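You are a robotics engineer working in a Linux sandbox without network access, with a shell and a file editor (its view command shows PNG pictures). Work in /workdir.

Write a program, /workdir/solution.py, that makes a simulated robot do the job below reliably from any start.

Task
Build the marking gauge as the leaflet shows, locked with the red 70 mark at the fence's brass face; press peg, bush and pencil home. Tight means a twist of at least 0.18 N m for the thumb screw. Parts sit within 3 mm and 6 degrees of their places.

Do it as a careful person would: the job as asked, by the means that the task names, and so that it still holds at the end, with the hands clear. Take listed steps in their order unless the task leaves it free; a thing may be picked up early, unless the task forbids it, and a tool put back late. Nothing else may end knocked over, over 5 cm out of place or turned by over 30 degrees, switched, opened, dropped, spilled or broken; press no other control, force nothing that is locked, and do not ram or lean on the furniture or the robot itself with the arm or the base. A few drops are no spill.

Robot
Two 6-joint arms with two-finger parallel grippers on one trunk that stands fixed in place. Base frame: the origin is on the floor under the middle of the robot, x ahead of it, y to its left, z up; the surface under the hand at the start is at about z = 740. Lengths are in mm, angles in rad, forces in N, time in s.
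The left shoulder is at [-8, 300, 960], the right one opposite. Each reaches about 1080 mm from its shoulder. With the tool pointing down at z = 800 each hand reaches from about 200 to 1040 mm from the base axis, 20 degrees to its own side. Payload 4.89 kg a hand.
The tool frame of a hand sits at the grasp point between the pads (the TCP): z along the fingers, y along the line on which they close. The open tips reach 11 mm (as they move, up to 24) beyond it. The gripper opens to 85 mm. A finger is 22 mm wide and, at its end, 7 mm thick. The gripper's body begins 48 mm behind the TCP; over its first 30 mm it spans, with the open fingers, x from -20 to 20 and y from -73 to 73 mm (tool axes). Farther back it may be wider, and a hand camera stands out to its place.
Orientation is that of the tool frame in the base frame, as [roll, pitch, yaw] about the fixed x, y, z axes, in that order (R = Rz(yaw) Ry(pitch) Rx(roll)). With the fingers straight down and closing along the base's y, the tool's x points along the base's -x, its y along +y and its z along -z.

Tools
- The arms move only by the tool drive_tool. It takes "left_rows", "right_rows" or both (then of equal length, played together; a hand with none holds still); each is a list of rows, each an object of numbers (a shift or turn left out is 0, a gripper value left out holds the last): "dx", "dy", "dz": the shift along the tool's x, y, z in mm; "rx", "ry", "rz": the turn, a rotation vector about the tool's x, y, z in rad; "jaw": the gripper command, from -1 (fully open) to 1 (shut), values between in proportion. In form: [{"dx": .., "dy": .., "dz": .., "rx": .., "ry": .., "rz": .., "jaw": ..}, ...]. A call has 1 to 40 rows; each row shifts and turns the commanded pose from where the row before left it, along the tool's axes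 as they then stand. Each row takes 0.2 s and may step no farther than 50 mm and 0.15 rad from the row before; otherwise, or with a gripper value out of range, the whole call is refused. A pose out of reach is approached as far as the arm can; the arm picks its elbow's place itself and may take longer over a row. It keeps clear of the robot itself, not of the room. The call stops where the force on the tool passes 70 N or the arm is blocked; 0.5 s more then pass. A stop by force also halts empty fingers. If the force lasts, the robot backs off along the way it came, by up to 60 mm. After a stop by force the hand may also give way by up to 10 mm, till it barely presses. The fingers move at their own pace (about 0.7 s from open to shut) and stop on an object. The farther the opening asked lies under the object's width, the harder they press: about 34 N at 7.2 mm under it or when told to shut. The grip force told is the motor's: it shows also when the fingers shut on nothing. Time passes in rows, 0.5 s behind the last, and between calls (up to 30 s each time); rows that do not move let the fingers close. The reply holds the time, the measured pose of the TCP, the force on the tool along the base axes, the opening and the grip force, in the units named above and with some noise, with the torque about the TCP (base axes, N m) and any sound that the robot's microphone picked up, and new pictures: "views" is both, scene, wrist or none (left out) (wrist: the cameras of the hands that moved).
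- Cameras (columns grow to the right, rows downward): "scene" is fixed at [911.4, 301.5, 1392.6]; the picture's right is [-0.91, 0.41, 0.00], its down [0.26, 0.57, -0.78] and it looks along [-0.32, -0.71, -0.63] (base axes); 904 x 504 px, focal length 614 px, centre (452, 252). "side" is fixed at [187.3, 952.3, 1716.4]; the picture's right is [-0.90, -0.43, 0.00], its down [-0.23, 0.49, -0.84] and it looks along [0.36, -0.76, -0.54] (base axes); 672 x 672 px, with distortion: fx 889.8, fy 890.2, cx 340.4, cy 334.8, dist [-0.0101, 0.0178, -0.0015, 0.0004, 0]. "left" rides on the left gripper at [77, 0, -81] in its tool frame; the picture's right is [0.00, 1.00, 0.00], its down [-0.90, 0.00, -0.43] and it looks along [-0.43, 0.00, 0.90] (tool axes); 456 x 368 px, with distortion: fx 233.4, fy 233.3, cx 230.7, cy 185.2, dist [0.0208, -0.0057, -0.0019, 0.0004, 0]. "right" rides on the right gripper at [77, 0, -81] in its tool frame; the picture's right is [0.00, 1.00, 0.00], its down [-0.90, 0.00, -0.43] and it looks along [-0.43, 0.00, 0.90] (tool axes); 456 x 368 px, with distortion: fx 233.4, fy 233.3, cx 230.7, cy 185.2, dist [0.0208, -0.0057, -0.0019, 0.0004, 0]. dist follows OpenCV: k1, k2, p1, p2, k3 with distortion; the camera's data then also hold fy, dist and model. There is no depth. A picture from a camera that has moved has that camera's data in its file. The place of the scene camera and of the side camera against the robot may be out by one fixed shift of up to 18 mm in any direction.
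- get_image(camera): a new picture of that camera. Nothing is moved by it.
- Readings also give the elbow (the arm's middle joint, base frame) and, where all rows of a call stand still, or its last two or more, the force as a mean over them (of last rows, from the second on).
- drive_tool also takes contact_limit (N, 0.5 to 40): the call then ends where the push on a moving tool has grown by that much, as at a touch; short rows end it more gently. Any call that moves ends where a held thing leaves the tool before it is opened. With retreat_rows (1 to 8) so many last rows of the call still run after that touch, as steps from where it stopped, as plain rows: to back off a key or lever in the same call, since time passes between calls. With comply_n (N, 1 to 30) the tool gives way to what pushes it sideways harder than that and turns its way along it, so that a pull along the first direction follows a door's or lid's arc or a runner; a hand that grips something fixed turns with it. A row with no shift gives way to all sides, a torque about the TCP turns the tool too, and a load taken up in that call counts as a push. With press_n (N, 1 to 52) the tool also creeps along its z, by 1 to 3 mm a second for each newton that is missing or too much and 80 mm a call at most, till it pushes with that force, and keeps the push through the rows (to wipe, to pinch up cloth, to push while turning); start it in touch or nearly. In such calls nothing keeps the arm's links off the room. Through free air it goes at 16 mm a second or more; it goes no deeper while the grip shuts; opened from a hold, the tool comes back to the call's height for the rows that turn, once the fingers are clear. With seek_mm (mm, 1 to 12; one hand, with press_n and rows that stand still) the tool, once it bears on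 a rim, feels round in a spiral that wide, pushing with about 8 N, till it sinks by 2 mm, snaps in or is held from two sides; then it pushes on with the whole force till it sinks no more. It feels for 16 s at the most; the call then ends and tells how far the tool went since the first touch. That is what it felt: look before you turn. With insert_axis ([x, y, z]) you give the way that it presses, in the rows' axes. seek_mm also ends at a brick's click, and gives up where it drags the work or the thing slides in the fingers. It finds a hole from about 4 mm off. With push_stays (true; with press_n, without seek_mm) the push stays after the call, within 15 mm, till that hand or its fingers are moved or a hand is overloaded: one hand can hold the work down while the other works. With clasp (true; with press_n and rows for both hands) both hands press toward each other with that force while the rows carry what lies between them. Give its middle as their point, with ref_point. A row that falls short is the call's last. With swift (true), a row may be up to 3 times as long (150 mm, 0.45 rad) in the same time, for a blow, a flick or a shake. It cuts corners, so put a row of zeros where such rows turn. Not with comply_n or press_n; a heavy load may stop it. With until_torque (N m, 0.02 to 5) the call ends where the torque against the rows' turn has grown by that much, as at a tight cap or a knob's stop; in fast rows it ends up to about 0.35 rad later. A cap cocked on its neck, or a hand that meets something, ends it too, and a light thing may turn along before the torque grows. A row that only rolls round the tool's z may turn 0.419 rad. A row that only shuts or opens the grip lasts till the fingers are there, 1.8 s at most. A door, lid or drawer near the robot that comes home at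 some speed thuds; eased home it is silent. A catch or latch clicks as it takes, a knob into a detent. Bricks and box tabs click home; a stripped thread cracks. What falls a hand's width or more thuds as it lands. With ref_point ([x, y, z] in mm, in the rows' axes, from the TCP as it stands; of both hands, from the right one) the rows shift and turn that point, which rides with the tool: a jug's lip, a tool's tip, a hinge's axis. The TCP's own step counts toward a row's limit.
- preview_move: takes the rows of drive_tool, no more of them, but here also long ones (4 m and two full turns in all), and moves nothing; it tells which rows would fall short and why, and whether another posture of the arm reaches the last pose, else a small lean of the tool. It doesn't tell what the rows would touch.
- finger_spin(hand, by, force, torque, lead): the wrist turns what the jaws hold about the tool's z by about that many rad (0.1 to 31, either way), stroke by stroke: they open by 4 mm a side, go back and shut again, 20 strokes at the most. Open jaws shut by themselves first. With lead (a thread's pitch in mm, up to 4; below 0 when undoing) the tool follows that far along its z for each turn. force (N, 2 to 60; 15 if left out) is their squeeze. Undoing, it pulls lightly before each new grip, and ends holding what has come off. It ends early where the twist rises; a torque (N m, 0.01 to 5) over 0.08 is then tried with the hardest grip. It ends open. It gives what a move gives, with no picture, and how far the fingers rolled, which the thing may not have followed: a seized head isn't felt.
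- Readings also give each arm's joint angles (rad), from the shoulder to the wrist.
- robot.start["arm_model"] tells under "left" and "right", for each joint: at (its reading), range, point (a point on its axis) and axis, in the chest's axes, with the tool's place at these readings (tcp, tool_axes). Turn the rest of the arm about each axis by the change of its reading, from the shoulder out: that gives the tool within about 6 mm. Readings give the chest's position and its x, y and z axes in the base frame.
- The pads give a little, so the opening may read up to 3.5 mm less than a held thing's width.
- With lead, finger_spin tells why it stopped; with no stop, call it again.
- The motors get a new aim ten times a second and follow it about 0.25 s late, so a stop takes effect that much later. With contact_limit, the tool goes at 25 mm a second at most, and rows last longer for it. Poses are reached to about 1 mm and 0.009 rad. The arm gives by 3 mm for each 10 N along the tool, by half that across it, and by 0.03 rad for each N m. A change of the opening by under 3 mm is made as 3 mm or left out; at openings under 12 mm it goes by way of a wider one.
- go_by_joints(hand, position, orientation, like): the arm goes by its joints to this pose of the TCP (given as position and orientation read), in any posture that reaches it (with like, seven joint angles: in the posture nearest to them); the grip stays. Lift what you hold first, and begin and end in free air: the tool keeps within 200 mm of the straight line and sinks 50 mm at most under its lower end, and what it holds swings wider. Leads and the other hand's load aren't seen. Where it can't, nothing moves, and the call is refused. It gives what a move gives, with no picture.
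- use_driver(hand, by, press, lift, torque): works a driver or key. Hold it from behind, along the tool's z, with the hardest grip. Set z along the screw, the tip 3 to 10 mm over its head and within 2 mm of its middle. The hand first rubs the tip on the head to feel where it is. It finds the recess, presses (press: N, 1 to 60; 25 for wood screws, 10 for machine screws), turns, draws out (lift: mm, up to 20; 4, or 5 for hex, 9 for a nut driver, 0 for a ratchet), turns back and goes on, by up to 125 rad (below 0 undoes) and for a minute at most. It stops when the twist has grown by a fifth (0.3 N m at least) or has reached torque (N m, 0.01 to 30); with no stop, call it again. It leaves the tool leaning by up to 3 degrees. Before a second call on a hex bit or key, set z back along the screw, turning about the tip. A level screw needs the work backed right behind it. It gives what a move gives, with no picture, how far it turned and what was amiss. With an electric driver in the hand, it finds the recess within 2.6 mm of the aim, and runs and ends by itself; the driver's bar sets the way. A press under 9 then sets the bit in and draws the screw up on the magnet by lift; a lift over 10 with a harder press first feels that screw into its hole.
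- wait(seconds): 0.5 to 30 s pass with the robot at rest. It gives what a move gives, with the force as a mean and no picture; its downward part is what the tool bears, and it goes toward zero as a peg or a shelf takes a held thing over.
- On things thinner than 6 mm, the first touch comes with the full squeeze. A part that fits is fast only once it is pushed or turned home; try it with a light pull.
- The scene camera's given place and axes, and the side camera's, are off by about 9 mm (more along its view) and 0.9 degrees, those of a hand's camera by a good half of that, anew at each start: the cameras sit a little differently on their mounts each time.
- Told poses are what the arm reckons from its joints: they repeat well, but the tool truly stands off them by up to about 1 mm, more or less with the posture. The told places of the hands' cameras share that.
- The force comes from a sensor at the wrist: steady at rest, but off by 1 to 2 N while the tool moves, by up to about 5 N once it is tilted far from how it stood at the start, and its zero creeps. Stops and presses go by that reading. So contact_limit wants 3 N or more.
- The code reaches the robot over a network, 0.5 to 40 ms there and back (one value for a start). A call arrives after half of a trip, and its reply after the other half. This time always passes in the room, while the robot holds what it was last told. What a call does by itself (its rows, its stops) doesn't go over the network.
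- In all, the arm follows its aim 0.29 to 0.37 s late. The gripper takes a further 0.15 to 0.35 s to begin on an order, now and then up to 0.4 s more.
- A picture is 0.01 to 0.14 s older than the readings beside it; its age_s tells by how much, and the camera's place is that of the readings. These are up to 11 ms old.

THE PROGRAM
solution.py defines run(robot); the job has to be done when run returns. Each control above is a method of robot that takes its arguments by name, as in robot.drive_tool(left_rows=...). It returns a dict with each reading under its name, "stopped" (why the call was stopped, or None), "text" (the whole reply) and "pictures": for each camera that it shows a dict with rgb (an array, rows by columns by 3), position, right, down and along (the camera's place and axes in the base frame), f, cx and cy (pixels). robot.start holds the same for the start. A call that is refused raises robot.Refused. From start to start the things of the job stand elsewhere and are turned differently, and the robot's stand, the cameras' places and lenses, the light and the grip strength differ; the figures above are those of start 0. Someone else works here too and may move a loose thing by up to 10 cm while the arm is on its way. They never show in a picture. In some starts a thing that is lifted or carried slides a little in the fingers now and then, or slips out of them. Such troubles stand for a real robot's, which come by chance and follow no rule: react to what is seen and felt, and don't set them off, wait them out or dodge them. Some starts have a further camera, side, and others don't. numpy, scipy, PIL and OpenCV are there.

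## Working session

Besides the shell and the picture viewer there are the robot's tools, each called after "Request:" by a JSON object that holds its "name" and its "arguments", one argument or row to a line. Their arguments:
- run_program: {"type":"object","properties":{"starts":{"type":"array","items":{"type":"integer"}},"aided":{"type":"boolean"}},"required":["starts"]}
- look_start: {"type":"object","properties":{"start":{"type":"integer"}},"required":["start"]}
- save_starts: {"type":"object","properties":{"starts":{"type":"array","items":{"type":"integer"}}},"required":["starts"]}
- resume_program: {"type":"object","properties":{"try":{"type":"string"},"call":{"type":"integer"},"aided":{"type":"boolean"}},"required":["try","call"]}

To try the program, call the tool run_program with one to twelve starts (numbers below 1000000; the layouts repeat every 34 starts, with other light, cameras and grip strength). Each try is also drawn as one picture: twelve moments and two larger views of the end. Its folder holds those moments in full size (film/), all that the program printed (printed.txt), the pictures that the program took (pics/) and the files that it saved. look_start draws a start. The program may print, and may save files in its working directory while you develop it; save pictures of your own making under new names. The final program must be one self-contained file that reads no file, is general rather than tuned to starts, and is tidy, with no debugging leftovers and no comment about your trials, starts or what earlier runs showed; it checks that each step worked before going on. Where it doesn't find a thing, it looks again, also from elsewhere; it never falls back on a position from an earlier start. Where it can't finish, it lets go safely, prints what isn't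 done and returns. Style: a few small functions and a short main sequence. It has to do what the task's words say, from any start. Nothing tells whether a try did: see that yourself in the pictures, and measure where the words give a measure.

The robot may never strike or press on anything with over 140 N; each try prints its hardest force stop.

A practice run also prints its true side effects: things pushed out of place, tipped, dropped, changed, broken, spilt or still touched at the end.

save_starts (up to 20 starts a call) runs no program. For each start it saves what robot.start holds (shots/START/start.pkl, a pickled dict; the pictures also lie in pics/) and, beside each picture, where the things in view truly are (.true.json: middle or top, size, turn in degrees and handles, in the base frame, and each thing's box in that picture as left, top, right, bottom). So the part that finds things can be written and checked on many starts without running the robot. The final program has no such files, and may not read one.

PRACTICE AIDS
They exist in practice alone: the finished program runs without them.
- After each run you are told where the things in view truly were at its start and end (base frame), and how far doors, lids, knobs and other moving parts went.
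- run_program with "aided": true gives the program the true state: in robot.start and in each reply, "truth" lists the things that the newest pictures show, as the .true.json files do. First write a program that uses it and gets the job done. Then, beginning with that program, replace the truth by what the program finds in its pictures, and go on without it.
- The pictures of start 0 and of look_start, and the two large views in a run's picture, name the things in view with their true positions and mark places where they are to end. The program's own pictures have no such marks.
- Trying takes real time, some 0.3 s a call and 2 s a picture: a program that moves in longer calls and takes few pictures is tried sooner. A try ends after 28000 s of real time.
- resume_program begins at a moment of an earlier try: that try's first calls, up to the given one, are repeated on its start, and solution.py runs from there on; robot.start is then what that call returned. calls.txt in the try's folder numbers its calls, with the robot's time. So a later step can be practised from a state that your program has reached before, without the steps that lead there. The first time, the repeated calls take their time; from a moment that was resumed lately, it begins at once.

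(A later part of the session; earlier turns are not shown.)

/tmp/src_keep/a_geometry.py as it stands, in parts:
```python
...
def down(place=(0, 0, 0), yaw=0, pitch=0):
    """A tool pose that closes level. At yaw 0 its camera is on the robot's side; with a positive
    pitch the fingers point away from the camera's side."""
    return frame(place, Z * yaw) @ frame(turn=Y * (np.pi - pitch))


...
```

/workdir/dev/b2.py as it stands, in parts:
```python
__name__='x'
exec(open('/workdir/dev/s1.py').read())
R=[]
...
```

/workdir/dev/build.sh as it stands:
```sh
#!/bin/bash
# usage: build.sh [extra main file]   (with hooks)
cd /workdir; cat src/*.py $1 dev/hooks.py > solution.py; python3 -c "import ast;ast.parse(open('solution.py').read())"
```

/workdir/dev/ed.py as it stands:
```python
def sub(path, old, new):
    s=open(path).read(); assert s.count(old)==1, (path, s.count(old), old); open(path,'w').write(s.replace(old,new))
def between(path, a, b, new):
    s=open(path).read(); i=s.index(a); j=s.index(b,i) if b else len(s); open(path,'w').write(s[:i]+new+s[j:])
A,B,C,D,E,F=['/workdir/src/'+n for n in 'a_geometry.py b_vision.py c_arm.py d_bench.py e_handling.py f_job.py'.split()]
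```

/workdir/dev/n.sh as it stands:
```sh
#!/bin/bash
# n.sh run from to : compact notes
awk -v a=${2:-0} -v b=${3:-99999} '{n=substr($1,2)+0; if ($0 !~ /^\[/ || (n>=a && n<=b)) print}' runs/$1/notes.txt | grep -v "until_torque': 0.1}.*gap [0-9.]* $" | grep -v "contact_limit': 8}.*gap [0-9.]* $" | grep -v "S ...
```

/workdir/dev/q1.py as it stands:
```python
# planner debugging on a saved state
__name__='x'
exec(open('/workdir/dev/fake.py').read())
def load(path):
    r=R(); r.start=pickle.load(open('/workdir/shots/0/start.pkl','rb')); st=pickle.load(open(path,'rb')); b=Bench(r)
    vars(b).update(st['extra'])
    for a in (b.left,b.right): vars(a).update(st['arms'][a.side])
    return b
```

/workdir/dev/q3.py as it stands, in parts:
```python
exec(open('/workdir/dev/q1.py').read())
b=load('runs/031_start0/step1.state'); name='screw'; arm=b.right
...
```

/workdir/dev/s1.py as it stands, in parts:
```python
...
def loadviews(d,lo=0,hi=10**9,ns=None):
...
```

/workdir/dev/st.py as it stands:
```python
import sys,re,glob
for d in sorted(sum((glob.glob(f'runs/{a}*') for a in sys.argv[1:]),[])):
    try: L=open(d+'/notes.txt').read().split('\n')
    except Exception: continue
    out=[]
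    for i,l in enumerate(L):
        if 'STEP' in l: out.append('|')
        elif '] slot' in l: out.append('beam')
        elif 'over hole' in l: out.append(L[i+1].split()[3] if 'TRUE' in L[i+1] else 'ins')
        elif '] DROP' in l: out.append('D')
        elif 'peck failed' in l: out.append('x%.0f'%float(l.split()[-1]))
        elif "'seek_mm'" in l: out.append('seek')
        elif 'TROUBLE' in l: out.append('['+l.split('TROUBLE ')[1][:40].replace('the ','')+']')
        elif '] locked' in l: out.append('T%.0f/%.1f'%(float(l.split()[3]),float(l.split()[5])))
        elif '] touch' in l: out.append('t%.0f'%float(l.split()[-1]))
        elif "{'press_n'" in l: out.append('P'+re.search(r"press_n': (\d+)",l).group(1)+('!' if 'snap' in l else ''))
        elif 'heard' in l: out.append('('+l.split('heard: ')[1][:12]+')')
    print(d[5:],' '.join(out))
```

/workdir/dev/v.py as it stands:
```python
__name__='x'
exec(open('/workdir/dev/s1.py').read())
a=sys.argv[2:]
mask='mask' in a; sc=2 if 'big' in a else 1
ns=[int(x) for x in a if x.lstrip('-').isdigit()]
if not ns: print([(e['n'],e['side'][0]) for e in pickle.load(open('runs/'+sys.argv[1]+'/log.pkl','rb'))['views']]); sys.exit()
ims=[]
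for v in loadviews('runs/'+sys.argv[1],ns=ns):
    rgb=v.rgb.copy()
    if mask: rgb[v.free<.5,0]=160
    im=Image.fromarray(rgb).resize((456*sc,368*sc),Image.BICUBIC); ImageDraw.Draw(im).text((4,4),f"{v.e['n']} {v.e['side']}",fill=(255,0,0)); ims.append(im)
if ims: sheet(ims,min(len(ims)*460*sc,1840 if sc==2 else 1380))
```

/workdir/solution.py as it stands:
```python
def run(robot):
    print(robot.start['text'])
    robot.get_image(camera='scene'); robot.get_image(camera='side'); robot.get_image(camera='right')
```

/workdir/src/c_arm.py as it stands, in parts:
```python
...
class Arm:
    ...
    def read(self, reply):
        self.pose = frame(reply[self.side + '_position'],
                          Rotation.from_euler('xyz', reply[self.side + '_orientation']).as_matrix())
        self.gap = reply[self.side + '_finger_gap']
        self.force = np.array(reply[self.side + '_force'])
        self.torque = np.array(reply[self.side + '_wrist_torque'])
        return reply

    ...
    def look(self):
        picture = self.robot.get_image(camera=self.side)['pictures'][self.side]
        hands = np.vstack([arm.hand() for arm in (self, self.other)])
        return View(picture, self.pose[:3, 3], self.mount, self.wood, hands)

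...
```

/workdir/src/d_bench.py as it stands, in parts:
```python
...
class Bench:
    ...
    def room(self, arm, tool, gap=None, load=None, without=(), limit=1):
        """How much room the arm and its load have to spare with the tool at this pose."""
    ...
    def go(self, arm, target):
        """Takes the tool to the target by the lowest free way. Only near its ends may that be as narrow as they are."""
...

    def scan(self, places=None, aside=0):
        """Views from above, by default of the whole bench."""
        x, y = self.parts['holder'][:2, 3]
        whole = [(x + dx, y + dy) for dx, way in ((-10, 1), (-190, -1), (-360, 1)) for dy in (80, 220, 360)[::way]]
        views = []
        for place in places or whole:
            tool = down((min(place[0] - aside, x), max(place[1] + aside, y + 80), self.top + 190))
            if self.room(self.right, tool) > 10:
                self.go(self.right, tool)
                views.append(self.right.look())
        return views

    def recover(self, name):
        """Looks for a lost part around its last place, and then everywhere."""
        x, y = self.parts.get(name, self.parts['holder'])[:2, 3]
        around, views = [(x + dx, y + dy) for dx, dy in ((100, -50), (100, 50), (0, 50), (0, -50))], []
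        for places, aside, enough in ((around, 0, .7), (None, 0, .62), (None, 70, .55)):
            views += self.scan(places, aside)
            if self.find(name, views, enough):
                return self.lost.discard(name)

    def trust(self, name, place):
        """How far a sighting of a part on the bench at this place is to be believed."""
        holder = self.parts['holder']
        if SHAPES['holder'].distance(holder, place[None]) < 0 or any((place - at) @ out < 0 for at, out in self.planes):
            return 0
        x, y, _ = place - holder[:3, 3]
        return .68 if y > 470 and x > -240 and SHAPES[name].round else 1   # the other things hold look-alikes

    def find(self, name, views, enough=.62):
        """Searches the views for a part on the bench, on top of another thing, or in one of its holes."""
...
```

View /tmp/a.png

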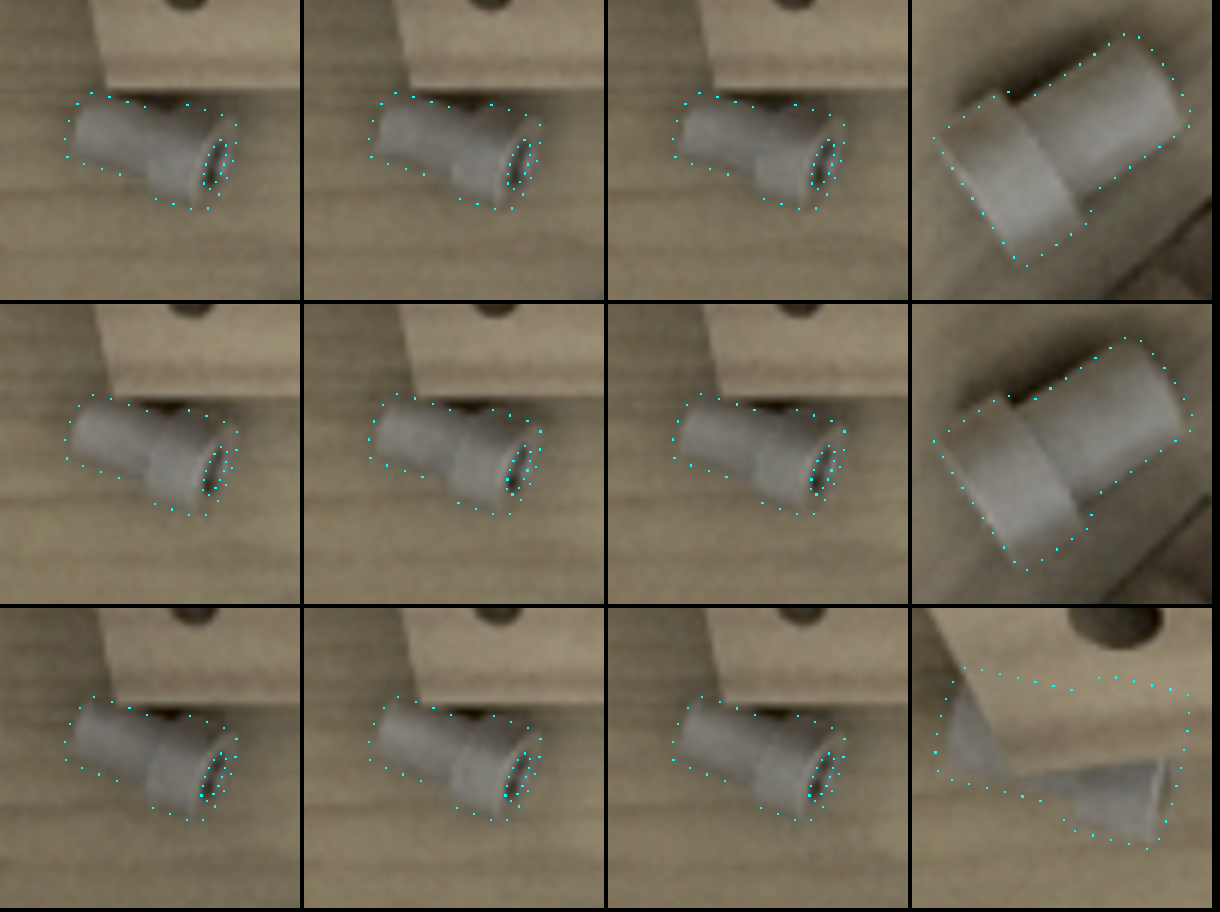

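```bash
cd /workdir && export OMP_NUM_THREADS=1; python3 - <<'E'
exec(open('dev/ed.py').read())
between(D,"    def scan(self","    def trust(",'''    def scan(self, places=None, aside=0):
        """Views from above. The places count from the holder, and by default cover the whole bench."""
        whole = [(dx, dy) for dx, way in ((-10, 1), (-190, -1), (-360, 1)) for dy in (80, 220, 360)[::way]]
        x, y, views = *self.parts['holder'][:2, 3], []
        for dx, dy in places or whole:
            tool = down((x + dx - aside, y + dy + aside, self.top + 190))
            if self.room(self.right, tool) > 10:
                self.go(self.right, tool)
                views.append(self.right.look())
        return views

    def recover(self, name):
        """Looks for a lost part around its last place, and then everywhere."""
        x, y = (self.parts.get(name, self.parts['holder']) - self.parts['holder'])[:2, 3]
        around = [(min(x, -100) + dx, max(y, 130) + dy) for dx, dy in ((100, -50), (100, 50), (0, 50), (0, -50))]
        views = [self.right.look()] if self.tried else []   # the close view of a grip that has just missed
        for places, aside, enough in ((around, 0, .7), (None, 0, .62), (None, 70, .55)):
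            views += self.scan(places, aside)
            if self.find(name, views, enough):
                return self.lost.discard(name)

''')
E
cat > /tmp/t.py <<'E'
__name__='x'
exec(open('/workdir/dev/s1.py').read()); exec(open('/workdir/dev/q1.py').read())
def truth(*a): pass
d='runs/039_start135'
for close,lo,hi in ((307,294,294),(325,314,314),(349,338,338)):
    b=load(d+'/step4.state')
    V=loadviews(d,lo,hi); C=loadviews(d,ns=[close])
    for W in (V,V+C): b.find('bush',W)
E
python3 /tmp/t.py
```

```text
found bush None [0.0, 0.0, 0.0, 0.0]
found bush [ 778.3 -573.5  750.1] yaw -100.4 tilt 80.4 [0.72, 0.0, 0.0, 0.0]
found bush [ 777.3 -573.5  750.1] yaw 45.1 tilt 80.4 [0.83, 0.0, 0.0, 0.0]
found bush [ 778.3 -574.9  750.1] yaw -105.8 tilt 80.4 [0.79, 0.0, 0.0, 0.0]
found bush [ 778.  -576.3  750.1] yaw -107.6 tilt 80.4 [0.83, 0.0, 0.0, 0.0]
found bush [ 777.3 -575.8  750.1] yaw -110.7 tilt 80.4 [0.87, 0.0, 0.0, 0.0]
```

```bash
cd /workdir && cp -r src old/src_v6 && bash dev/build.sh
```

```text
(no output)
```

Request:
{"name": "run_program", "arguments": {
  "starts": [108,137,140,141,144,147,149,152,155,163,167,169],
  "aided": true
}}

```text
start 108: the program ran to its end; ended at 780 s after 694 calls; force stops 0; side effects: none; picture: runs/042_start108/film.png
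truly, at the start (base frame, mm): gauge fence middle [781.0, -564.0, 768.0], turned -81.0 degrees; gauge beam middle [643.0, -158.0, 749.0], turned -95.0 degrees; thumb screw middle [524.0, -352.0, 753.0], turned -80.0 degrees; stop peg middle [735.0, -503.0, 775.0], turned -90.0 degrees; pencil bush middle [601.0, -397.0, 750.0], turned -150.0 degrees; pencil stub middle [734.0, -460.0, 786.0], turned -90.0 degrees; orange nail tin middle [600.0, 2.0, 769.0], turned -113.0 degrees; handle knob middle [530.0, 40.0, 751.0], turned -90.0 degrees; yellow nail tin middle [600.0, 80.0, 769.0], turned -130.0 degrees; black nail tin middle [678.0, 2.0, 769.0], turned -79.0 degrees; white nail tin middle [678.0, 80.0, 769.0], turned -96.0 degrees; blue nail tin middle [756.0, 2.0, 769.0], turned -45.0 degrees; red nail tin middle [756.0, 80.0, 769.0], turned -62.0 degrees
truly, at the end (base frame, mm): gauge fence middle [451.0, -480.0, 755.0], turned 49.0 degrees; gauge beam middle [405.0, -91.0, 749.0], turned 90.0 degrees; thumb screw middle [524.0, -352.0, 753.0], turned -80.0 degrees; stop peg middle [735.0, -503.0, 775.0], turned -90.0 degrees; pencil bush middle [601.0, -397.0, 750.0], turned -150.0 degrees; pencil stub middle [734.0, -460.0, 786.0], turned -90.0 degrees; handle knob middle [530.0, 40.0, 751.0], turned -90.0 degrees; orange nail tin middle [600.0, 2.0, 769.0], turned -113.0 degrees; yellow nail tin middle [600.0, 80.0, 769.0], turned -130.0 degrees
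Mishap: the beam has slipped out of the fingers.
Mishap: the fence has slipped out of the fingers.
Mishap: the fence or the beam is not found.
Mishap: the fence or the beam is not found.
Mishap: the fence or the beam is not found.
Mishap: the fence or the beam is not found.
Mishap: the fence or the beam is not found.
Mishap: the fence or the beam is not found.
Mishap: the fence or the beam is not found.
Mishap: the fence or the beam is not found.
Mishap: the fence or the beam is not found.
Mishap: the fence or the beam is not found.
Mishap: the fence or the beam is not found.
Mishap: the fence or the beam is not found.
Not done: beam through the fence; thumb screw tight at the mark; peg; turning the gauge; bush; pencil

start 137: the program ran to its end; ended at 569 s after 368 calls; force stops 0; side effects: none; picture: runs/042_start137/film.png
truly, at the start (base frame, mm): gauge fence middle [563.0, -335.0, 768.0], turned 110.0 degrees; gauge beam middle [787.0, -523.0, 749.0], turned -91.0 degrees; thumb screw middle [661.0, -339.0, 753.0], turned 104.0 degrees; stop peg middle [735.0, -553.0, 775.0], turned -90.0 degrees; pencil bush middle [602.0, -487.0, 750.0], turned -71.0 degrees; pencil stub middle [734.0, -510.0, 786.0], turned -90.0 degrees; orange nail tin middle [600.0, -48.0, 769.0], turned -113.0 degrees; handle knob middle [530.0, -10.0, 751.0], turned -90.0 degrees; yellow nail tin middle [600.0, 30.0, 769.0], turned -130.0 degrees; black nail tin middle [678.0, -48.0, 769.0], turned -79.0 degrees; white nail tin middle [678.0, 30.0, 769.0], turned -96.0 degrees; blue nail tin middle [756.0, -48.0, 769.0], turned -45.0 degrees; red nail tin middle [756.0, 30.0, 769.0], turned -62.0 degrees
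truly, at the end (base frame, mm): gauge fence middle [405.0, -233.0, 768.0], turned -91.0 degrees; gauge beam middle [405.0, -234.0, 767.0], turned -90.0 degrees; thumb screw middle [405.0, -233.0, 797.0], turned -122.0 degrees; stop peg middle [406.0, -149.0, 776.0], turned 15.0 degrees; pencil bush middle [405.0, -319.0, 773.0], turned -80.0 degrees; pencil stub middle [405.0, -319.0, 788.0], turned -80.0 degrees; handle knob middle [530.0, -10.0, 751.0], turned -90.0 degrees; orange nail tin middle [600.0, -48.0, 769.0], turned -113.0 degrees; yellow nail tin middle [600.0, 30.0, 769.0], turned -130.0 degrees; black nail tin middle [678.0, -48.0, 769.0], turned -79.0 degrees; white nail tin middle [678.0, 30.0, 769.0], turned -96.0 degrees; blue nail tin middle [756.0, -48.0, 769.0], turned -45.0 degrees; red nail tin middle [756.0, 30.0, 769.0], turned -62.0 degrees; tote floor middle [610.0, 220.0, 747.0], turned -90.0 degrees; long divider middle [735.0, 190.0, 764.0], turned -90.0 degrees

start 140: the program ran to its end; ended at 525 s after 358 calls; force stops 0; side effects: none; picture: runs/042_start140/film.png
truly, at the start (base frame, mm): gauge fence middle [697.0, -151.0, 768.0], turned 100.0 degrees; gauge beam middle [630.0, -421.0, 749.0], turned -30.0 degrees; thumb screw middle [747.0, -243.0, 753.0], turned -28.0 degrees; stop peg middle [785.0, -503.0, 775.0], turned -90.0 degrees; pencil bush middle [844.0, -250.0, 750.0], turned -80.0 degrees; pencil stub middle [784.0, -461.0, 786.0], turned -90.0 degrees; yellow nail tin middle [650.0, 80.0, 769.0], turned -130.0 degrees; handle knob middle [580.0, 40.0, 751.0], turned -90.0 degrees; orange nail tin middle [650.0, 2.0, 769.0], turned -113.0 degrees; white nail tin middle [728.0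, 80.0, 769.0], turned -96.0 degrees; black nail tin middle [728.0, 2.0, 769.0], turned -79.0 degrees; tote floor middle [660.0, 270.0, 747.0], turned -90.0 degrees; red nail tin middle [806.0, 80.0, 769.0], turned -62.0 degrees; blue nail tin middle [806.0, 2.0, 769.0], turned -45.0 degrees; long divider middle [785.0, 240.0, 764.0], turned -90.0 degrees; tote side middle [825.0, 240.0, 764.0], turned -90.0 degrees
truly, at the end (base frame, mm): gauge fence middle [449.0, -231.0, 768.0], turned -91.0 degrees; gauge beam middle [449.0, -231.0, 767.0], turned -91.0 degrees; thumb screw middle [449.0, -231.0, 797.0], turned -84.0 degrees; stop peg middle [450.0, -146.0, 776.0], turned 29.0 degrees; pencil bush middle [448.0, -316.0, 773.0], turned 134.0 degrees; pencil stub middle [448.0, -316.0, 788.0], turned 177.0 degrees; handle knob middle [580.0, 40.0, 751.0], turned -90.0 degrees; orange nail tin middle [650.0, 2.0, 769.0], turned -113.0 degrees; yellow nail tin middle [650.0, 80.0, 769.0], turned -130.0 degrees; black nail tin middle [728.0, 2.0, 769.0], turned -79.0 degrees; white nail tin middle [728.0, 80.0, 769.0], turned -96.0 degrees; blue nail tin middle [806.0, 2.0, 769.0], turned -45.0 degrees; red nail tin middle [806.0, 80.0, 769.0], turned -62.0 degrees; tote floor middle [660.0, 270.0, 747.0], turned -90.0 degrees

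start 141: the program ran to its end; ended at 690 s after 438 calls; force stops 0; side effects: none; picture: runs/042_start141/film.png
truly, at the start (base frame, mm): gauge fence middle [653.0, -179.0, 768.0], turned -65.0 degrees; gauge beam middle [763.0, -161.0, 749.0], turned 72.0 degrees; thumb screw middle [628.0, -414.0, 753.0], turned -15.0 degrees; stop peg middle [735.0, -453.0, 775.0], turned -90.0 degrees; pencil bush middle [757.0, -96.0, 754.0], turned 157.0 degrees; pencil stub middle [734.0, -410.0, 786.0], turned -90.0 degrees; orange nail tin middle [600.0, 52.0, 769.0], turned -113.0 degrees; yellow nail tin middle [600.0, 130.0, 769.0], turned -130.0 degrees; handle knob middle [530.0, 90.0, 751.0], turned -90.0 degrees; black nail tin middle [678.0, 52.0, 769.0], turned -79.0 degrees; white nail tin middle [678.0, 130.0, 769.0], turned -96.0 degrees; blue nail tin middle [756.0, 52.0, 769.0], turned -45.0 degrees; red nail tin middle [756.0, 130.0, 769.0], turned -62.0 degrees; tote floor middle [610.0, 320.0, 747.0], turned -90.0 degrees; long divider middle [735.0, 290.0, 764.0], turned -90.0 degrees; tote side middle [775.0, 290.0, 764.0], turned -90.0 degrees
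truly, at the end (base frame, mm): gauge fence middle [405.0, -232.0, 768.0], turned -88.0 degrees; gauge beam middle [405.0, -232.0, 767.0], turned -89.0 degrees; thumb screw middle [405.0, -232.0, 797.0], turned -27.0 degrees; stop peg middle [403.0, -147.0, 776.0], turned 35.0 degrees; pencil bush middle [407.0, -317.0, 773.0], turned -103.0 degrees; pencil stub middle [407.0, -317.0, 788.0], turned -167.0 degrees; handle knob middle [530.0, 90.0, 751.0], turned -90.0 degrees; orange nail tin middle [600.0, 52.0, 769.0], turned -113.0 degrees; yellow nail tin middle [600.0, 130.0, 769.0], turned -130.0 degrees; black nail tin middle [678.0, 52.0, 769.0], turned -79.0 degrees; white nail tin middle [678.0, 130.0, 769.0], turned -96.0 degrees; blue nail tin middle [756.0, 52.0, 769.0], turned -45.0 degrees; red nail tin middle [756.0, 130.0, 769.0], turned -62.0 degrees
Mishap: the beam is not where it was.
Mishap: the bush has slipped out of the fingers.

start 144: the program ran to its end; ended at 794 s after 510 calls; force stops 0; side effects: none; picture: runs/042_start144/film.png
truly, at the start (base frame, mm): gauge fence middle [747.0, -534.0, 768.0], turned 169.0 degrees; gauge beam middle [874.0, -501.0, 749.0], turned 87.0 degrees; thumb screw middle [772.0, -250.0, 753.0], turned -50.0 degrees; stop peg middle [835.0, -503.0, 775.0], turned -90.0 degrees; pencil bush middle [771.0, -431.0, 750.0], turned -175.0 degrees; pencil stub middle [834.0, -460.0, 786.0], turned -90.0 degrees; handle knob middle [630.0, 40.0, 751.0], turned -90.0 degrees; orange nail tin middle [700.0, 2.0, 769.0], turned -113.0 degrees; yellow nail tin middle [700.0, 80.0, 769.0], turned -130.0 degrees; black nail tin middle [778.0, 2.0, 769.0], turned -79.0 degrees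; white nail tin middle [778.0, 80.0, 769.0], turned -96.0 degrees; blue nail tin middle [856.0, 2.0, 769.0], turned -45.0 degrees; red nail tin middle [856.0, 80.0, 769.0], turned -62.0 degrees; tote floor middle [710.0, 270.0, 747.0], turned -90.0 degrees
truly, at the end (base frame, mm): gauge fence middle [500.0, -236.0, 768.0], turned -91.0 degrees; gauge beam middle [500.0, -237.0, 767.0], turned -90.0 degrees; thumb screw middle [500.0, -236.0, 797.0], turned -17.0 degrees; stop peg middle [500.0, -152.0, 776.0], turned 30.0 degrees; pencil bush middle [501.0, -322.0, 773.0], turned 15.0 degrees; pencil stub middle [501.0, -322.0, 788.0], turned 175.0 degrees; handle knob middle [630.0, 40.0, 751.0], turned -90.0 degrees; orange nail tin middle [700.0, 2.0, 769.0], turned -113.0 degrees; yellow nail tin middle [700.0, 80.0, 769.0], turned -130.0 degrees; black nail tin middle [778.0, 2.0, 769.0], turned -79.0 degrees; white nail tin middle [778.0, 80.0, 769.0], turned -96.0 degrees; blue nail tin middle [856.0, 2.0, 769.0], turned -45.0 degrees; red nail tin middle [856.0, 80.0, 769.0], turned -62.0 degrees; tote floor middle [710.0, 270.0, 747.0], turned -90.0 degrees
Mishap: the beam has slipped out of the fingers.
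Mishap: the beam has slipped out of the fingers.
Mishap: the screw has slipped out of the fingers.
Mishap: the bush has slipped out of the fingers.
Mishap: the bush has slipped out of the fingers.
Mishap: the bush has slipped out of the fingers.
Mishap: the bush has slipped out of the fingers.

start 147: the program ran to its end; ended at 581 s after 394 calls; force stops 0; side effects: none; picture: runs/042_start147/film.png
truly, at the start (base frame, mm): gauge fence middle [613.0, -558.0, 768.0], turned 137.0 degrees; gauge beam middle [566.0, -407.0, 749.0], turned 140.0 degrees; thumb screw middle [635.0, -283.0, 753.0], turned 66.0 degrees; stop peg middle [735.0, -603.0, 775.0], turned -90.0 degrees; pencil bush middle [775.0, -433.0, 750.0], turned -115.0 degrees; pencil stub middle [734.0, -560.0, 786.0], turned -90.0 degrees; orange nail tin middle [600.0, -98.0, 769.0], turned -113.0 degrees; yellow nail tin middle [600.0, -20.0, 769.0], turned -130.0 degrees; handle knob middle [530.0, -60.0, 751.0], turned -90.0 degrees; black nail tin middle [678.0, -98.0, 769.0], turned -79.0 degrees; white nail tin middle [678.0, -20.0, 769.0], turned -96.0 degrees; blue nail tin middle [756.0, -98.0, 769.0], turned -45.0 degrees; red nail tin middle [756.0, -20.0, 769.0], turned -62.0 degrees; tote floor middle [610.0, 170.0, 747.0], turned -90.0 degrees; long divider middle [735.0, 140.0, 764.0], turned -90.0 degrees; tote side middle [775.0, 140.0, 764.0], turned -90.0 degrees
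truly, at the end (base frame, mm): gauge fence middle [404.0, -230.0, 768.0], turned -91.0 degrees; gauge beam middle [404.0, -231.0, 767.0], turned -91.0 degrees; thumb screw middle [404.0, -230.0, 797.0], turned -117.0 degrees; stop peg middle [405.0, -146.0, 776.0], turned 14.0 degrees; pencil bush middle [403.0, -316.0, 773.0], turned 131.0 degrees; pencil stub middle [403.0, -316.0, 788.0], turned -83.0 degrees; handle knob middle [530.0, -60.0, 751.0], turned -90.0 degrees; orange nail tin middle [600.0, -98.0, 769.0], turned -113.0 degrees; yellow nail tin middle [600.0, -20.0, 769.0], turned -130.0 degrees; black nail tin middle [678.0, -98.0, 769.0], turned -79.0 degrees; white nail tin middle [678.0, -20.0, 769.0], turned -96.0 degrees; tote floor middle [610.0, 170.0, 747.0], turned -90.0 degrees; blue nail tin middle [756.0, -98.0, 769.0], turned -45.0 degrees; red nail tin middle [756.0, -20.0, 769.0], turned -62.0 degrees; tote side middle [775.0, 140.0, 764.0], turned -90.0 degrees
Mishap: the beam is not in the fingers.
Mishap: the bush is not in the fingers.

start 149: the program ran to its end; ended at 580 s after 377 calls; force stops 0; side effects: none; picture: runs/042_start149/film.png
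truly, at the start (base frame, mm): gauge fence middle [683.0, -345.0, 768.0], turned -41.0 degrees; gauge beam middle [694.0, -186.0, 749.0], turned -100.0 degrees; thumb screw middle [799.0, -417.0, 753.0], turned -60.0 degrees; stop peg middle [735.0, -503.0, 775.0], turned -90.0 degrees; pencil bush middle [816.0, -270.0, 750.0], turned -63.0 degrees; pencil stub middle [734.0, -460.0, 786.0], turned -90.0 degrees; orange nail tin middle [600.0, 2.0, 769.0], turned -113.0 degrees; yellow nail tin middle [600.0, 80.0, 769.0], turned -130.0 degrees; handle knob middle [530.0, 40.0, 751.0], turned -90.0 degrees; black nail tin middle [678.0, 2.0, 769.0], turned -79.0 degrees; white nail tin middle [678.0, 80.0, 769.0], turned -96.0 degrees; blue nail tin middle [756.0, 2.0, 769.0], turned -45.0 degrees; red nail tin middle [756.0, 80.0, 769.0], turned -62.0 degrees; tote floor middle [610.0, 270.0, 747.0], turned -90.0 degrees; long divider middle [735.0, 240.0, 764.0], turned -90.0 degrees; tote side middle [775.0, 240.0, 764.0], turned -90.0 degrees
truly, at the end (base frame, mm): gauge fence middle [403.0, -234.0, 768.0], turned -91.0 degrees; gauge beam middle [403.0, -234.0, 767.0], turned -91.0 degrees; thumb screw middle [403.0, -234.0, 797.0], turned -134.0 degrees; stop peg middle [404.0, -149.0, 776.0], turned 30.0 degrees; pencil bush middle [402.0, -319.0, 773.0], turned 137.0 degrees; pencil stub middle [402.0, -319.0, 788.0], turned -96.0 degrees; handle knob middle [530.0, 40.0, 751.0], turned -90.0 degrees; orange nail tin middle [600.0, 2.0, 769.0], turned -113.0 degrees; yellow nail tin middle [600.0, 80.0, 769.0], turned -130.0 degrees; black nail tin middle [678.0, 2.0, 769.0], turned -79.0 degrees; white nail tin middle [678.0, 80.0, 769.0], turned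 -96.0 degrees; blue nail tin middle [756.0, 2.0, 769.0], turned -45.0 degrees; tote floor middle [610.0, 270.0, 747.0], turned -90.0 degrees

start 152: the program ran to its end; ended at 715 s after 457 calls; force stops 0; side effects: none; picture: runs/042_start152/film.png
truly, at the start (base frame, mm): gauge fence middle [609.0, -265.0, 768.0], turned 108.0 degrees; gauge beam middle [697.0, -110.0, 749.0], turned 111.0 degrees; thumb screw middle [639.0, -413.0, 753.0], turned -87.0 degrees; stop peg middle [785.0, -453.0, 775.0], turned -90.0 degrees; pencil bush middle [709.0, -438.0, 750.0], turned -57.0 degrees; pencil stub middle [784.0, -410.0, 786.0], turned -90.0 degrees; orange nail tin middle [650.0, 52.0, 769.0], turned -113.0 degrees; handle knob middle [580.0, 90.0, 751.0], turned -90.0 degrees; yellow nail tin middle [650.0, 130.0, 769.0], turned -130.0 degrees; black nail tin middle [728.0, 52.0, 769.0], turned -79.0 degrees
truly, at the end (base frame, mm): gauge fence middle [454.0, -231.0, 768.0], turned -90.0 degrees; gauge beam middle [454.0, -231.0, 767.0], turned -89.0 degrees; thumb screw middle [454.0, -231.0, 797.0], turned -74.0 degrees; stop peg middle [453.0, -146.0, 776.0], turned 57.0 degrees; pencil bush middle [455.0, -316.0, 773.0], turned -15.0 degrees; pencil stub middle [455.0, -316.0, 788.0], turned -178.0 degrees; handle knob middle [580.0, 90.0, 751.0], turned -90.0 degrees; orange nail tin middle [650.0, 52.0, 769.0], turned -113.0 degrees; yellow nail tin middle [650.0, 130.0, 769.0], turned -130.0 degrees; black nail tin middle [728.0, 52.0, 769.0], turned -79.0 degrees; white nail tin middle [728.0, 130.0, 769.0], turned -96.0 degrees; blue nail tin middle [806.0, 52.0, 769.0], turned -45.0 degrees; red nail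 tin middle [806.0, 130.0, 769.0], turned -62.0 degrees
Mishap: the beam has slipped out of the fingers.
Mishap: the peg has slipped out of the fingers.
Mishap: the bush has slipped out of the fingers.

start 155: the program ran to its end; ended at 542 s after 349 calls; force stops 0; side effects: none; picture: runs/042_start155/film.png
truly, at the start (base frame, mm): gauge fence middle [626.0, -225.0, 768.0], turned 78.0 degrees; gauge beam middle [683.0, -85.0, 749.0], turned 162.0 degrees; thumb screw middle [606.0, -444.0, 753.0], turned -27.0 degrees; stop peg middle [735.0, -503.0, 775.0], turned -90.0 degrees; pencil bush middle [643.0, -319.0, 750.0], turned 30.0 degrees; pencil stub middle [734.0, -460.0, 786.0], turned -90.0 degrees; orange nail tin middle [600.0, 2.0, 769.0], turned -113.0 degrees; handle knob middle [530.0, 40.0, 751.0], turned -90.0 degrees; yellow nail tin middle [600.0, 80.0, 769.0], turned -130.0 degrees; black nail tin middle [678.0, 2.0, 769.0], turned -79.0 degrees; white nail tin middle [678.0, 80.0, 769.0], turned -96.0 degrees; blue nail tin middle [756.0, 2.0, 769.0], turned -45.0 degrees; red nail tin middle [756.0, 80.0, 769.0], turned -62.0 degrees
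truly, at the end (base frame, mm): gauge fence middle [405.0, -234.0, 768.0], turned -91.0 degrees; gauge beam middle [405.0, -234.0, 767.0], turned -91.0 degrees; thumb screw middle [405.0, -234.0, 797.0], turned -122.0 degrees; stop peg middle [406.0, -149.0, 776.0], turned 29.0 degrees; pencil bush middle [404.0, -319.0, 773.0], turned 117.0 degrees; pencil stub middle [404.0, -319.0, 788.0], turned 30.0 degrees; handle knob middle [530.0, 40.0, 751.0], turned -90.0 degrees; orange nail tin middle [600.0, 2.0, 769.0], turned -113.0 degrees; yellow nail tin middle [600.0, 80.0, 769.0], turned -130.0 degrees; black nail tin middle [678.0, 2.0, 769.0], turned -79.0 degrees; white nail tin middle [678.0, 80.0, 769.0], turned -96.0 degrees; blue nail tin middle [756.0, 2.0, 769.0], turned -45.0 degrees; red nail tin middle [756.0, 80.0, 769.0], turned -62.0 degrees; tote floor middle [610.0, 270.0, 747.0], turned -90.0 degrees

start 163: the program ran to its end; ended at 609 s after 384 calls; force stops 0; side effects: none; picture: runs/042_start163/film.png
truly, at the start (base frame, mm): gauge fence middle [781.0, -291.0, 768.0], turned 1.0 degrees; gauge beam middle [879.0, -243.0, 749.0], turned 98.0 degrees; thumb screw middle [900.0, -561.0, 753.0], turned -40.0 degrees; stop peg middle [835.0, -503.0, 775.0], turned -90.0 degrees; pencil bush middle [759.0, -134.0, 750.0], turned -60.0 degrees; pencil stub middle [834.0, -460.0, 786.0], turned -90.0 degrees; handle knob middle [630.0, 40.0, 751.0], turned -90.0 degrees; orange nail tin middle [700.0, 2.0, 769.0], turned -113.0 degrees; yellow nail tin middle [700.0, 80.0, 769.0], turned -130.0 degrees
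truly, at the end (base frame, mm): gauge fence middle [506.0, -234.0, 768.0], turned -90.0 degrees; gauge beam middle [506.0, -234.0, 767.0], turned -89.0 degrees; thumb screw middle [506.0, -234.0, 797.0], turned -148.0 degrees; stop peg middle [505.0, -149.0, 776.0], turned 31.0 degrees; pencil bush middle [507.0, -319.0, 773.0], turned 166.0 degrees; pencil stub middle [507.0, -319.0, 788.0], turned 175.0 degrees; handle knob middle [630.0, 40.0, 751.0], turned -90.0 degrees; orange nail tin middle [700.0, 2.0, 769.0], turned -113.0 degrees; yellow nail tin middle [700.0, 80.0, 769.0], turned -130.0 degrees; black nail tin middle [778.0, 2.0, 769.0], turned -79.0 degrees; white nail tin middle [778.0, 80.0, 769.0], turned -96.0 degrees; blue nail tin middle [856.0, 2.0, 769.0], turned -45.0 degrees; red nail tin middle [856.0, 80.0, 769.0], turned -62.0 degrees; tote floor middle [710.0, 270.0, 747.0], turned -90.0 degrees
Mishap: the beam has slipped out of the fingers.
Mishap: the fence is not where it was.

start 167: the program ran to its end; ended at 539 s after 365 calls; force stops 0; side effects: none; picture: runs/042_start167/film.png
truly, at the start (base frame, mm): gauge fence middle [539.0, -399.0, 768.0], turned 81.0 degrees; gauge beam middle [755.0, -257.0, 749.0], turned 95.0 degrees; thumb screw middle [756.0, -392.0, 753.0], turned -15.0 degrees; stop peg middle [785.0, -553.0, 775.0], turned -90.0 degrees; pencil bush middle [581.0, -332.0, 750.0], turned -160.0 degrees; pencil stub middle [784.0, -510.0, 786.0], turned -90.0 degrees; orange nail tin middle [650.0, -48.0, 769.0], turned -113.0 degrees; handle knob middle [580.0, -10.0, 751.0], turned -90.0 degrees; yellow nail tin middle [650.0, 30.0, 769.0], turned -130.0 degrees; black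 nail tin middle [728.0, -48.0, 769.0], turned -79.0 degrees; white nail tin middle [728.0, 30.0, 769.0], turned -96.0 degrees; blue nail tin middle [806.0, -48.0, 769.0], turned -45.0 degrees; red nail tin middle [806.0, 30.0, 769.0], turned -62.0 degrees; tote floor middle [660.0, 220.0, 747.0], turned -90.0 degrees; long divider middle [785.0, 190.0, 764.0], turned -90.0 degrees; tote side middle [825.0, 190.0, 764.0], turned -90.0 degrees
truly, at the end (base frame, mm): gauge fence middle [454.0, -230.0, 768.0], turned -91.0 degrees; gauge beam middle [454.0, -231.0, 767.0], turned -90.0 degrees; thumb screw middle [454.0, -230.0, 797.0], turned -38.0 degrees; stop peg middle [454.0, -146.0, 776.0], turned 15.0 degrees; pencil bush middle [454.0, -316.0, 773.0], turned 130.0 degrees; pencil stub middle [454.0, -316.0, 788.0], turned -177.0 degrees; handle knob middle [580.0, -10.0, 751.0], turned -90.0 degrees; orange nail tin middle [650.0, -48.0, 769.0], turned -113.0 degrees; yellow nail tin middle [650.0, 30.0, 769.0], turned -130.0 degrees; black nail tin middle [728.0, -48.0, 769.0], turned -79.0 degrees; white nail tin middle [728.0, 30.0, 769.0], turned -96.0 degrees; blue nail tin middle [806.0, -48.0, 769.0], turned -45.0 degrees; red nail tin middle [806.0, 30.0, 769.0], turned -62.0 degrees; tote floor middle [660.0, 220.0, 747.0], turned -90.0 degrees; long divider middle [785.0, 190.0, 764.0], turned -90.0 degrees

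start 169: the program ran to its end; ended at 641 s after 429 calls; force stops 0; side effects: none; picture: runs/042_start169/film.png
truly, at the start (base frame, mm): gauge fence middle [594.0, -239.0, 768.0], turned 123.0 degrees; gauge beam middle [693.0, -222.0, 749.0], turned -106.0 degrees; thumb screw middle [617.0, -478.0, 753.0], turned -123.0 degrees; stop peg middle [735.0, -553.0, 775.0], turned -90.0 degrees; pencil bush middle [779.0, -571.0, 750.0], turned -101.0 degrees; pencil stub middle [734.0, -510.0, 786.0], turned -90.0 degrees; orange nail tin middle [600.0, -48.0, 769.0], turned -113.0 degrees; handle knob middle [530.0, -10.0, 751.0], turned -90.0 degrees; yellow nail tin middle [600.0, 30.0, 769.0], turned -130.0 degrees; black nail tin middle [678.0, -48.0, 769.0], turned -79.0 degrees; white nail tin middle [678.0, 30.0, 769.0], turned -96.0 degrees; blue nail tin middle [756.0, -48.0, 769.0], turned -45.0 degrees; red nail tin middle [756.0, 30.0, 769.0], turned -62.0 degrees
truly, at the end (base frame, mm): gauge fence middle [404.0, -233.0, 768.0], turned -90.0 degrees; gauge beam middle [404.0, -233.0, 767.0], turned -90.0 degrees; thumb screw middle [404.0, -233.0, 797.0], turned -126.0 degrees; stop peg middle [404.0, -148.0, 776.0], turned 14.0 degrees; pencil bush middle [405.0, -318.0, 773.0], turned 135.0 degrees; pencil stub middle [405.0, -318.0, 788.0], turned -77.0 degrees; handle knob middle [530.0, -10.0, 751.0], turned -90.0 degrees; orange nail tin middle [600.0, -48.0, 769.0], turned -113.0 degrees; yellow nail tin middle [600.0, 30.0, 769.0], turned -130.0 degrees; black nail tin middle [678.0, -48.0, 769.0], turned -79.0 degrees; blue nail tin middle [756.0, -48.0, 769.0], turned -45.0 degrees; red nail tin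 middle [756.0, 30.0, 769.0], turned -62.0 degrees; tote floor middle [610.0, 220.0, 747.0], turned -90.0 degrees
Mishap: the beam has slipped out of the fingers.
Mishap: the bush has slipped out of the fingers.
```

```bash
cd /workdir && export OMP_NUM_THREADS=1; python3 dev/st.py 042; W=200 dev/n.sh 042_start108 55 150 | head -60;  python3 dev/v.py 042_start108 | cut -c1-900
```

```text
042_start108 | | [beam has slipped out of fingers] [fence has slipped out of fingers] [fence or beam is not found] [fence or beam is not found] [fence or beam is not found] [fence or beam is not found] [fence or beam is not found] [fence or beam is not found] [fence or beam is not found] [fence or beam is not found] [fence or beam is not found] [fence or beam is not found] [fence or beam is not found] [fence or beam is not found]
042_start137 | | beam | screw T32/-0.6 | peg t5 P30! | | bush x3 seek t-2 P30! | pencil t0 P30!
042_start140 | | beam | screw T32/0.2 | peg t5 P30! | | bush t-1 P30! | pencil t0 P30!
042_start141 | | [beam is not where it was] beam | screw T29/0.8 | peg t5 P30! | | [bush has slipped out of fingers] bush t-1 P30! | pencil t0 P30!
042_start144 | | [beam has slipped out of fingers] [beam has slipped out of fingers] beam | [screw has slipped out of fingers] screw T38/0.7 | peg t4 P30! | | [bush has slipped out of fingers] [bush has slipped out of fingers] [bush has slipped out of fingers] [bush has slipped out of fingers] bush t-1 P30! | pencil t-1 P30!
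042_start147 | | [beam is not in fingers] beam | screw T30/-0.6 | peg t5 P30! | | [bush is not in fingers] bush x3 seek t-2 P30! | pencil t1 P30!
042_start149 | | beam | screw T30/-0.4 | peg t6 P30! | | bush t-0 P30! | pencil t1 P30!
042_start152 | | [beam has slipped out of fingers] beam | screw T31/-0.7 | [peg has slipped out of fingers] peg t6 P30! | | [bush has slipped out of fingers] bush t-1 P30! | pencil t0 P30 P36!
042_start155 | | beam | screw T30/-0.5 | peg t5 P30! | | bush x4 seek t-2 P30! | pencil t0 P30!
042_start163 | | [beam has slipped out of fingers] [fence is not where it was] beam | screw x1 T28/-0.1 | peg x1 seek t3 P30! | | bush t-1 P30! | pencil t-0 P30!
042_start167 | | beam | screw T28/-0.7 | peg t5 P30! | | bush t-0 P30! | pencil t0 P30!
042_start169 | | [beam has slipped out of fingers] beam x4 x4 | screw T31/-0.2 | peg t6 P30! | | [bush has slipped out of fingers] bush t0 P30! | pencil t1 P30!
[57] found fence [ 782.2 -563.5 769.1] yaw -82.2 tilt 0 [0.94]
[57] TRUE fence [781, -564, 768] -81 0
[57] found beam [ 643.5 -157.1 750.6] yaw -95.4 tilt 0 [0.98]
[57] TRUE beam [643, -158, 749] -95 0
[57] found screw [ 525. -351.8 754.1] yaw -79.8 tilt 90 [0.96, 0, 0, 0]
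[57] TRUE screw [524, -352, 753] -80 90
[57] found bush [ 600.7 -396.9 750.9] yaw -148.6 tilt 80.4 [0.76, 0.44, 0, 0]
[57] TRUE bush [601, -397, 750] -150 80
[57] STEP beam through the fence
[57] take beam hold [-0. 0. 17.9] width 22 along [ 0. -0. -10.]
[60] spot right beam [ 643.6 -157.1 750.6] yaw -95.3 tilt 0 0.94 moved [ 0.1 -0. -0. ]
[60] TRUE beam [643, -158, 749] -95 0
[68] gripped right 22 of 22 [0.1 0.1 1. ]
[70] right {} [539.5, -128.4, 787] F [0.1, -0.3, 0.7] gap 0 stopped in row 12 (right hand): the held thing left the tool
[70] TROUBLE the beam has slipped out of the fingers
[81] found beam [ 564.6 -139.8 750.6] yaw -38.3 tilt 0 [0.97]
[81] TRUE beam [564, -141, 749] -38 0
[81] take beam hold [-0. -0. 17.9] width 22 along [ 0. 0. -10.]
[84] spot right beam [ 564.7 -140.3 750.6] yaw -38.3 tilt 0 0.95 moved [ 0.1 -0.5 -0. ]
[84] TRUE beam [564, -141, 749] -38 0
[87] gripped right 22 of 22 [ 0.5 -0.1 1. ]
[90] right {cl: 4} [405.8, -90.4, 772.1] F [0, 0.3, -0.1] gap 22 stopped in row 9 (right hand): TOUCH
[92] take fence hold [-2.3 0. 13.9] width 65 along [ 0.7 -5. -8.7]
[95] spot right fence [ 782.1 -563.4 769.1] yaw -81.7 tilt 0 0.85 moved [-0.1 0.1 -0. ]
[95] TRUE fence [781, -564, 768] -81 0
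[99] gripped right 66 of 65 [ 0.1 1.7 -0.2]
[101] right {} [457.7, -433.6, 800.6] F [0.6, 0.9, -0.3] gap 0 stopped in row 27 (right hand): the held thing left the tool
[101] TROUBLE the fence has slipped out of the fingers
[112] found fence [ 454.9 -474.4 769.1] yaw 50.4 tilt 0 [0.21]
[112] TRUE fence [451, -480, 755] 49 90
[130] found fence [764.8 92.6 769.1] yaw 140.9 tilt 0 [0.34]
[130] TRUE fence [451, -480, 755] 49 90
[148] found fence [764.4 92.5 769.1] yaw 142.6 tilt 0 [0.3]
[148] TRUE fence [451, -480, 755] 49 90
[148] TROUBLE the fence or the beam is not found
[(4, 'r'), (6, 'r'), (8, 'r'), (10, 'r'), (12, 'r'), (14, 'r'), (16, 'r'), (18, 'r'), (20, 'r'), (22, 'r'), (24, 'r'), (26, 'r'), (28, 'r'), (30, 'r'), (32, 'r'), (34, 'r'), (36, 'r'), (38, 'r'), (42, 'l'), (44, 'l'), (46, 'l'), (48, 'l'), (50, 'l'), (52, 'l'), (54, 'l'), (56, 'l'), (60, 'r'), (75, 'r'), (77, 'r'), (79, 'r'), (81, 'r'), (84, 'r'), (95, 'r'), (106, 'r'), (108, 'r'), (110, 'r'), (112, 'r'), (114, 'r'), (116, 'r'), (118, 'r'), (120, 'r'), (122, 'r'), (124, 'r'), (126, 'r'), (128, 'r'), (130, 'r'), (132, 'r'), (134, 'r'), (136, 'r'), (138, 'r'), (140, 'r'), (142, 'r'), (144, 'r'), (146, 'r'), (148, 'r'), (151, 'r'), (153, 'r'), (155, 'r'), (157, 'r'), (159, 'r'), (161, 'r'), (163, 'r'), (165, 'r'), (167, 'r'), (169, 'r'), (171, 'r'), (173, 'r'), (175, 'r'), (177, 'r'), (179, 'r'), (181, 'r'), (183, 'r'), (185, 'r'), (187, 'r'), (189, 'r'), (191, 'r'), (193, 'r'), (196, 'r'),
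```

```bash
cd /workdir && export OMP_NUM_THREADS=1; python3 dev/v.py 042_start108 106 108 110 112 big; cp /tmp/a.png /tmp/b.png;  python3 dev/v.py 035_start42 | cut -c1-300; python3 dev/v.py 035_start42 75 77 79 81 83 85
```

```text
[(4, 'r'), (6, 'r'), (8, 'r'), (10, 'r'), (12, 'r'), (14, 'r'), (16, 'r'), (18, 'r'), (20, 'r'), (22, 'r'), (24, 'r'), (26, 'r'), (28, 'r'), (30, 'r'), (32, 'r'), (34, 'r'), (36, 'r'), (38, 'r'), (42, 'l'), (44, 'l'), (46, 'l'), (48, 'l'), (50, 'l'), (52, 'l'), (54, 'l'), (56, 'l'), (60, 'r'), (76, 
```

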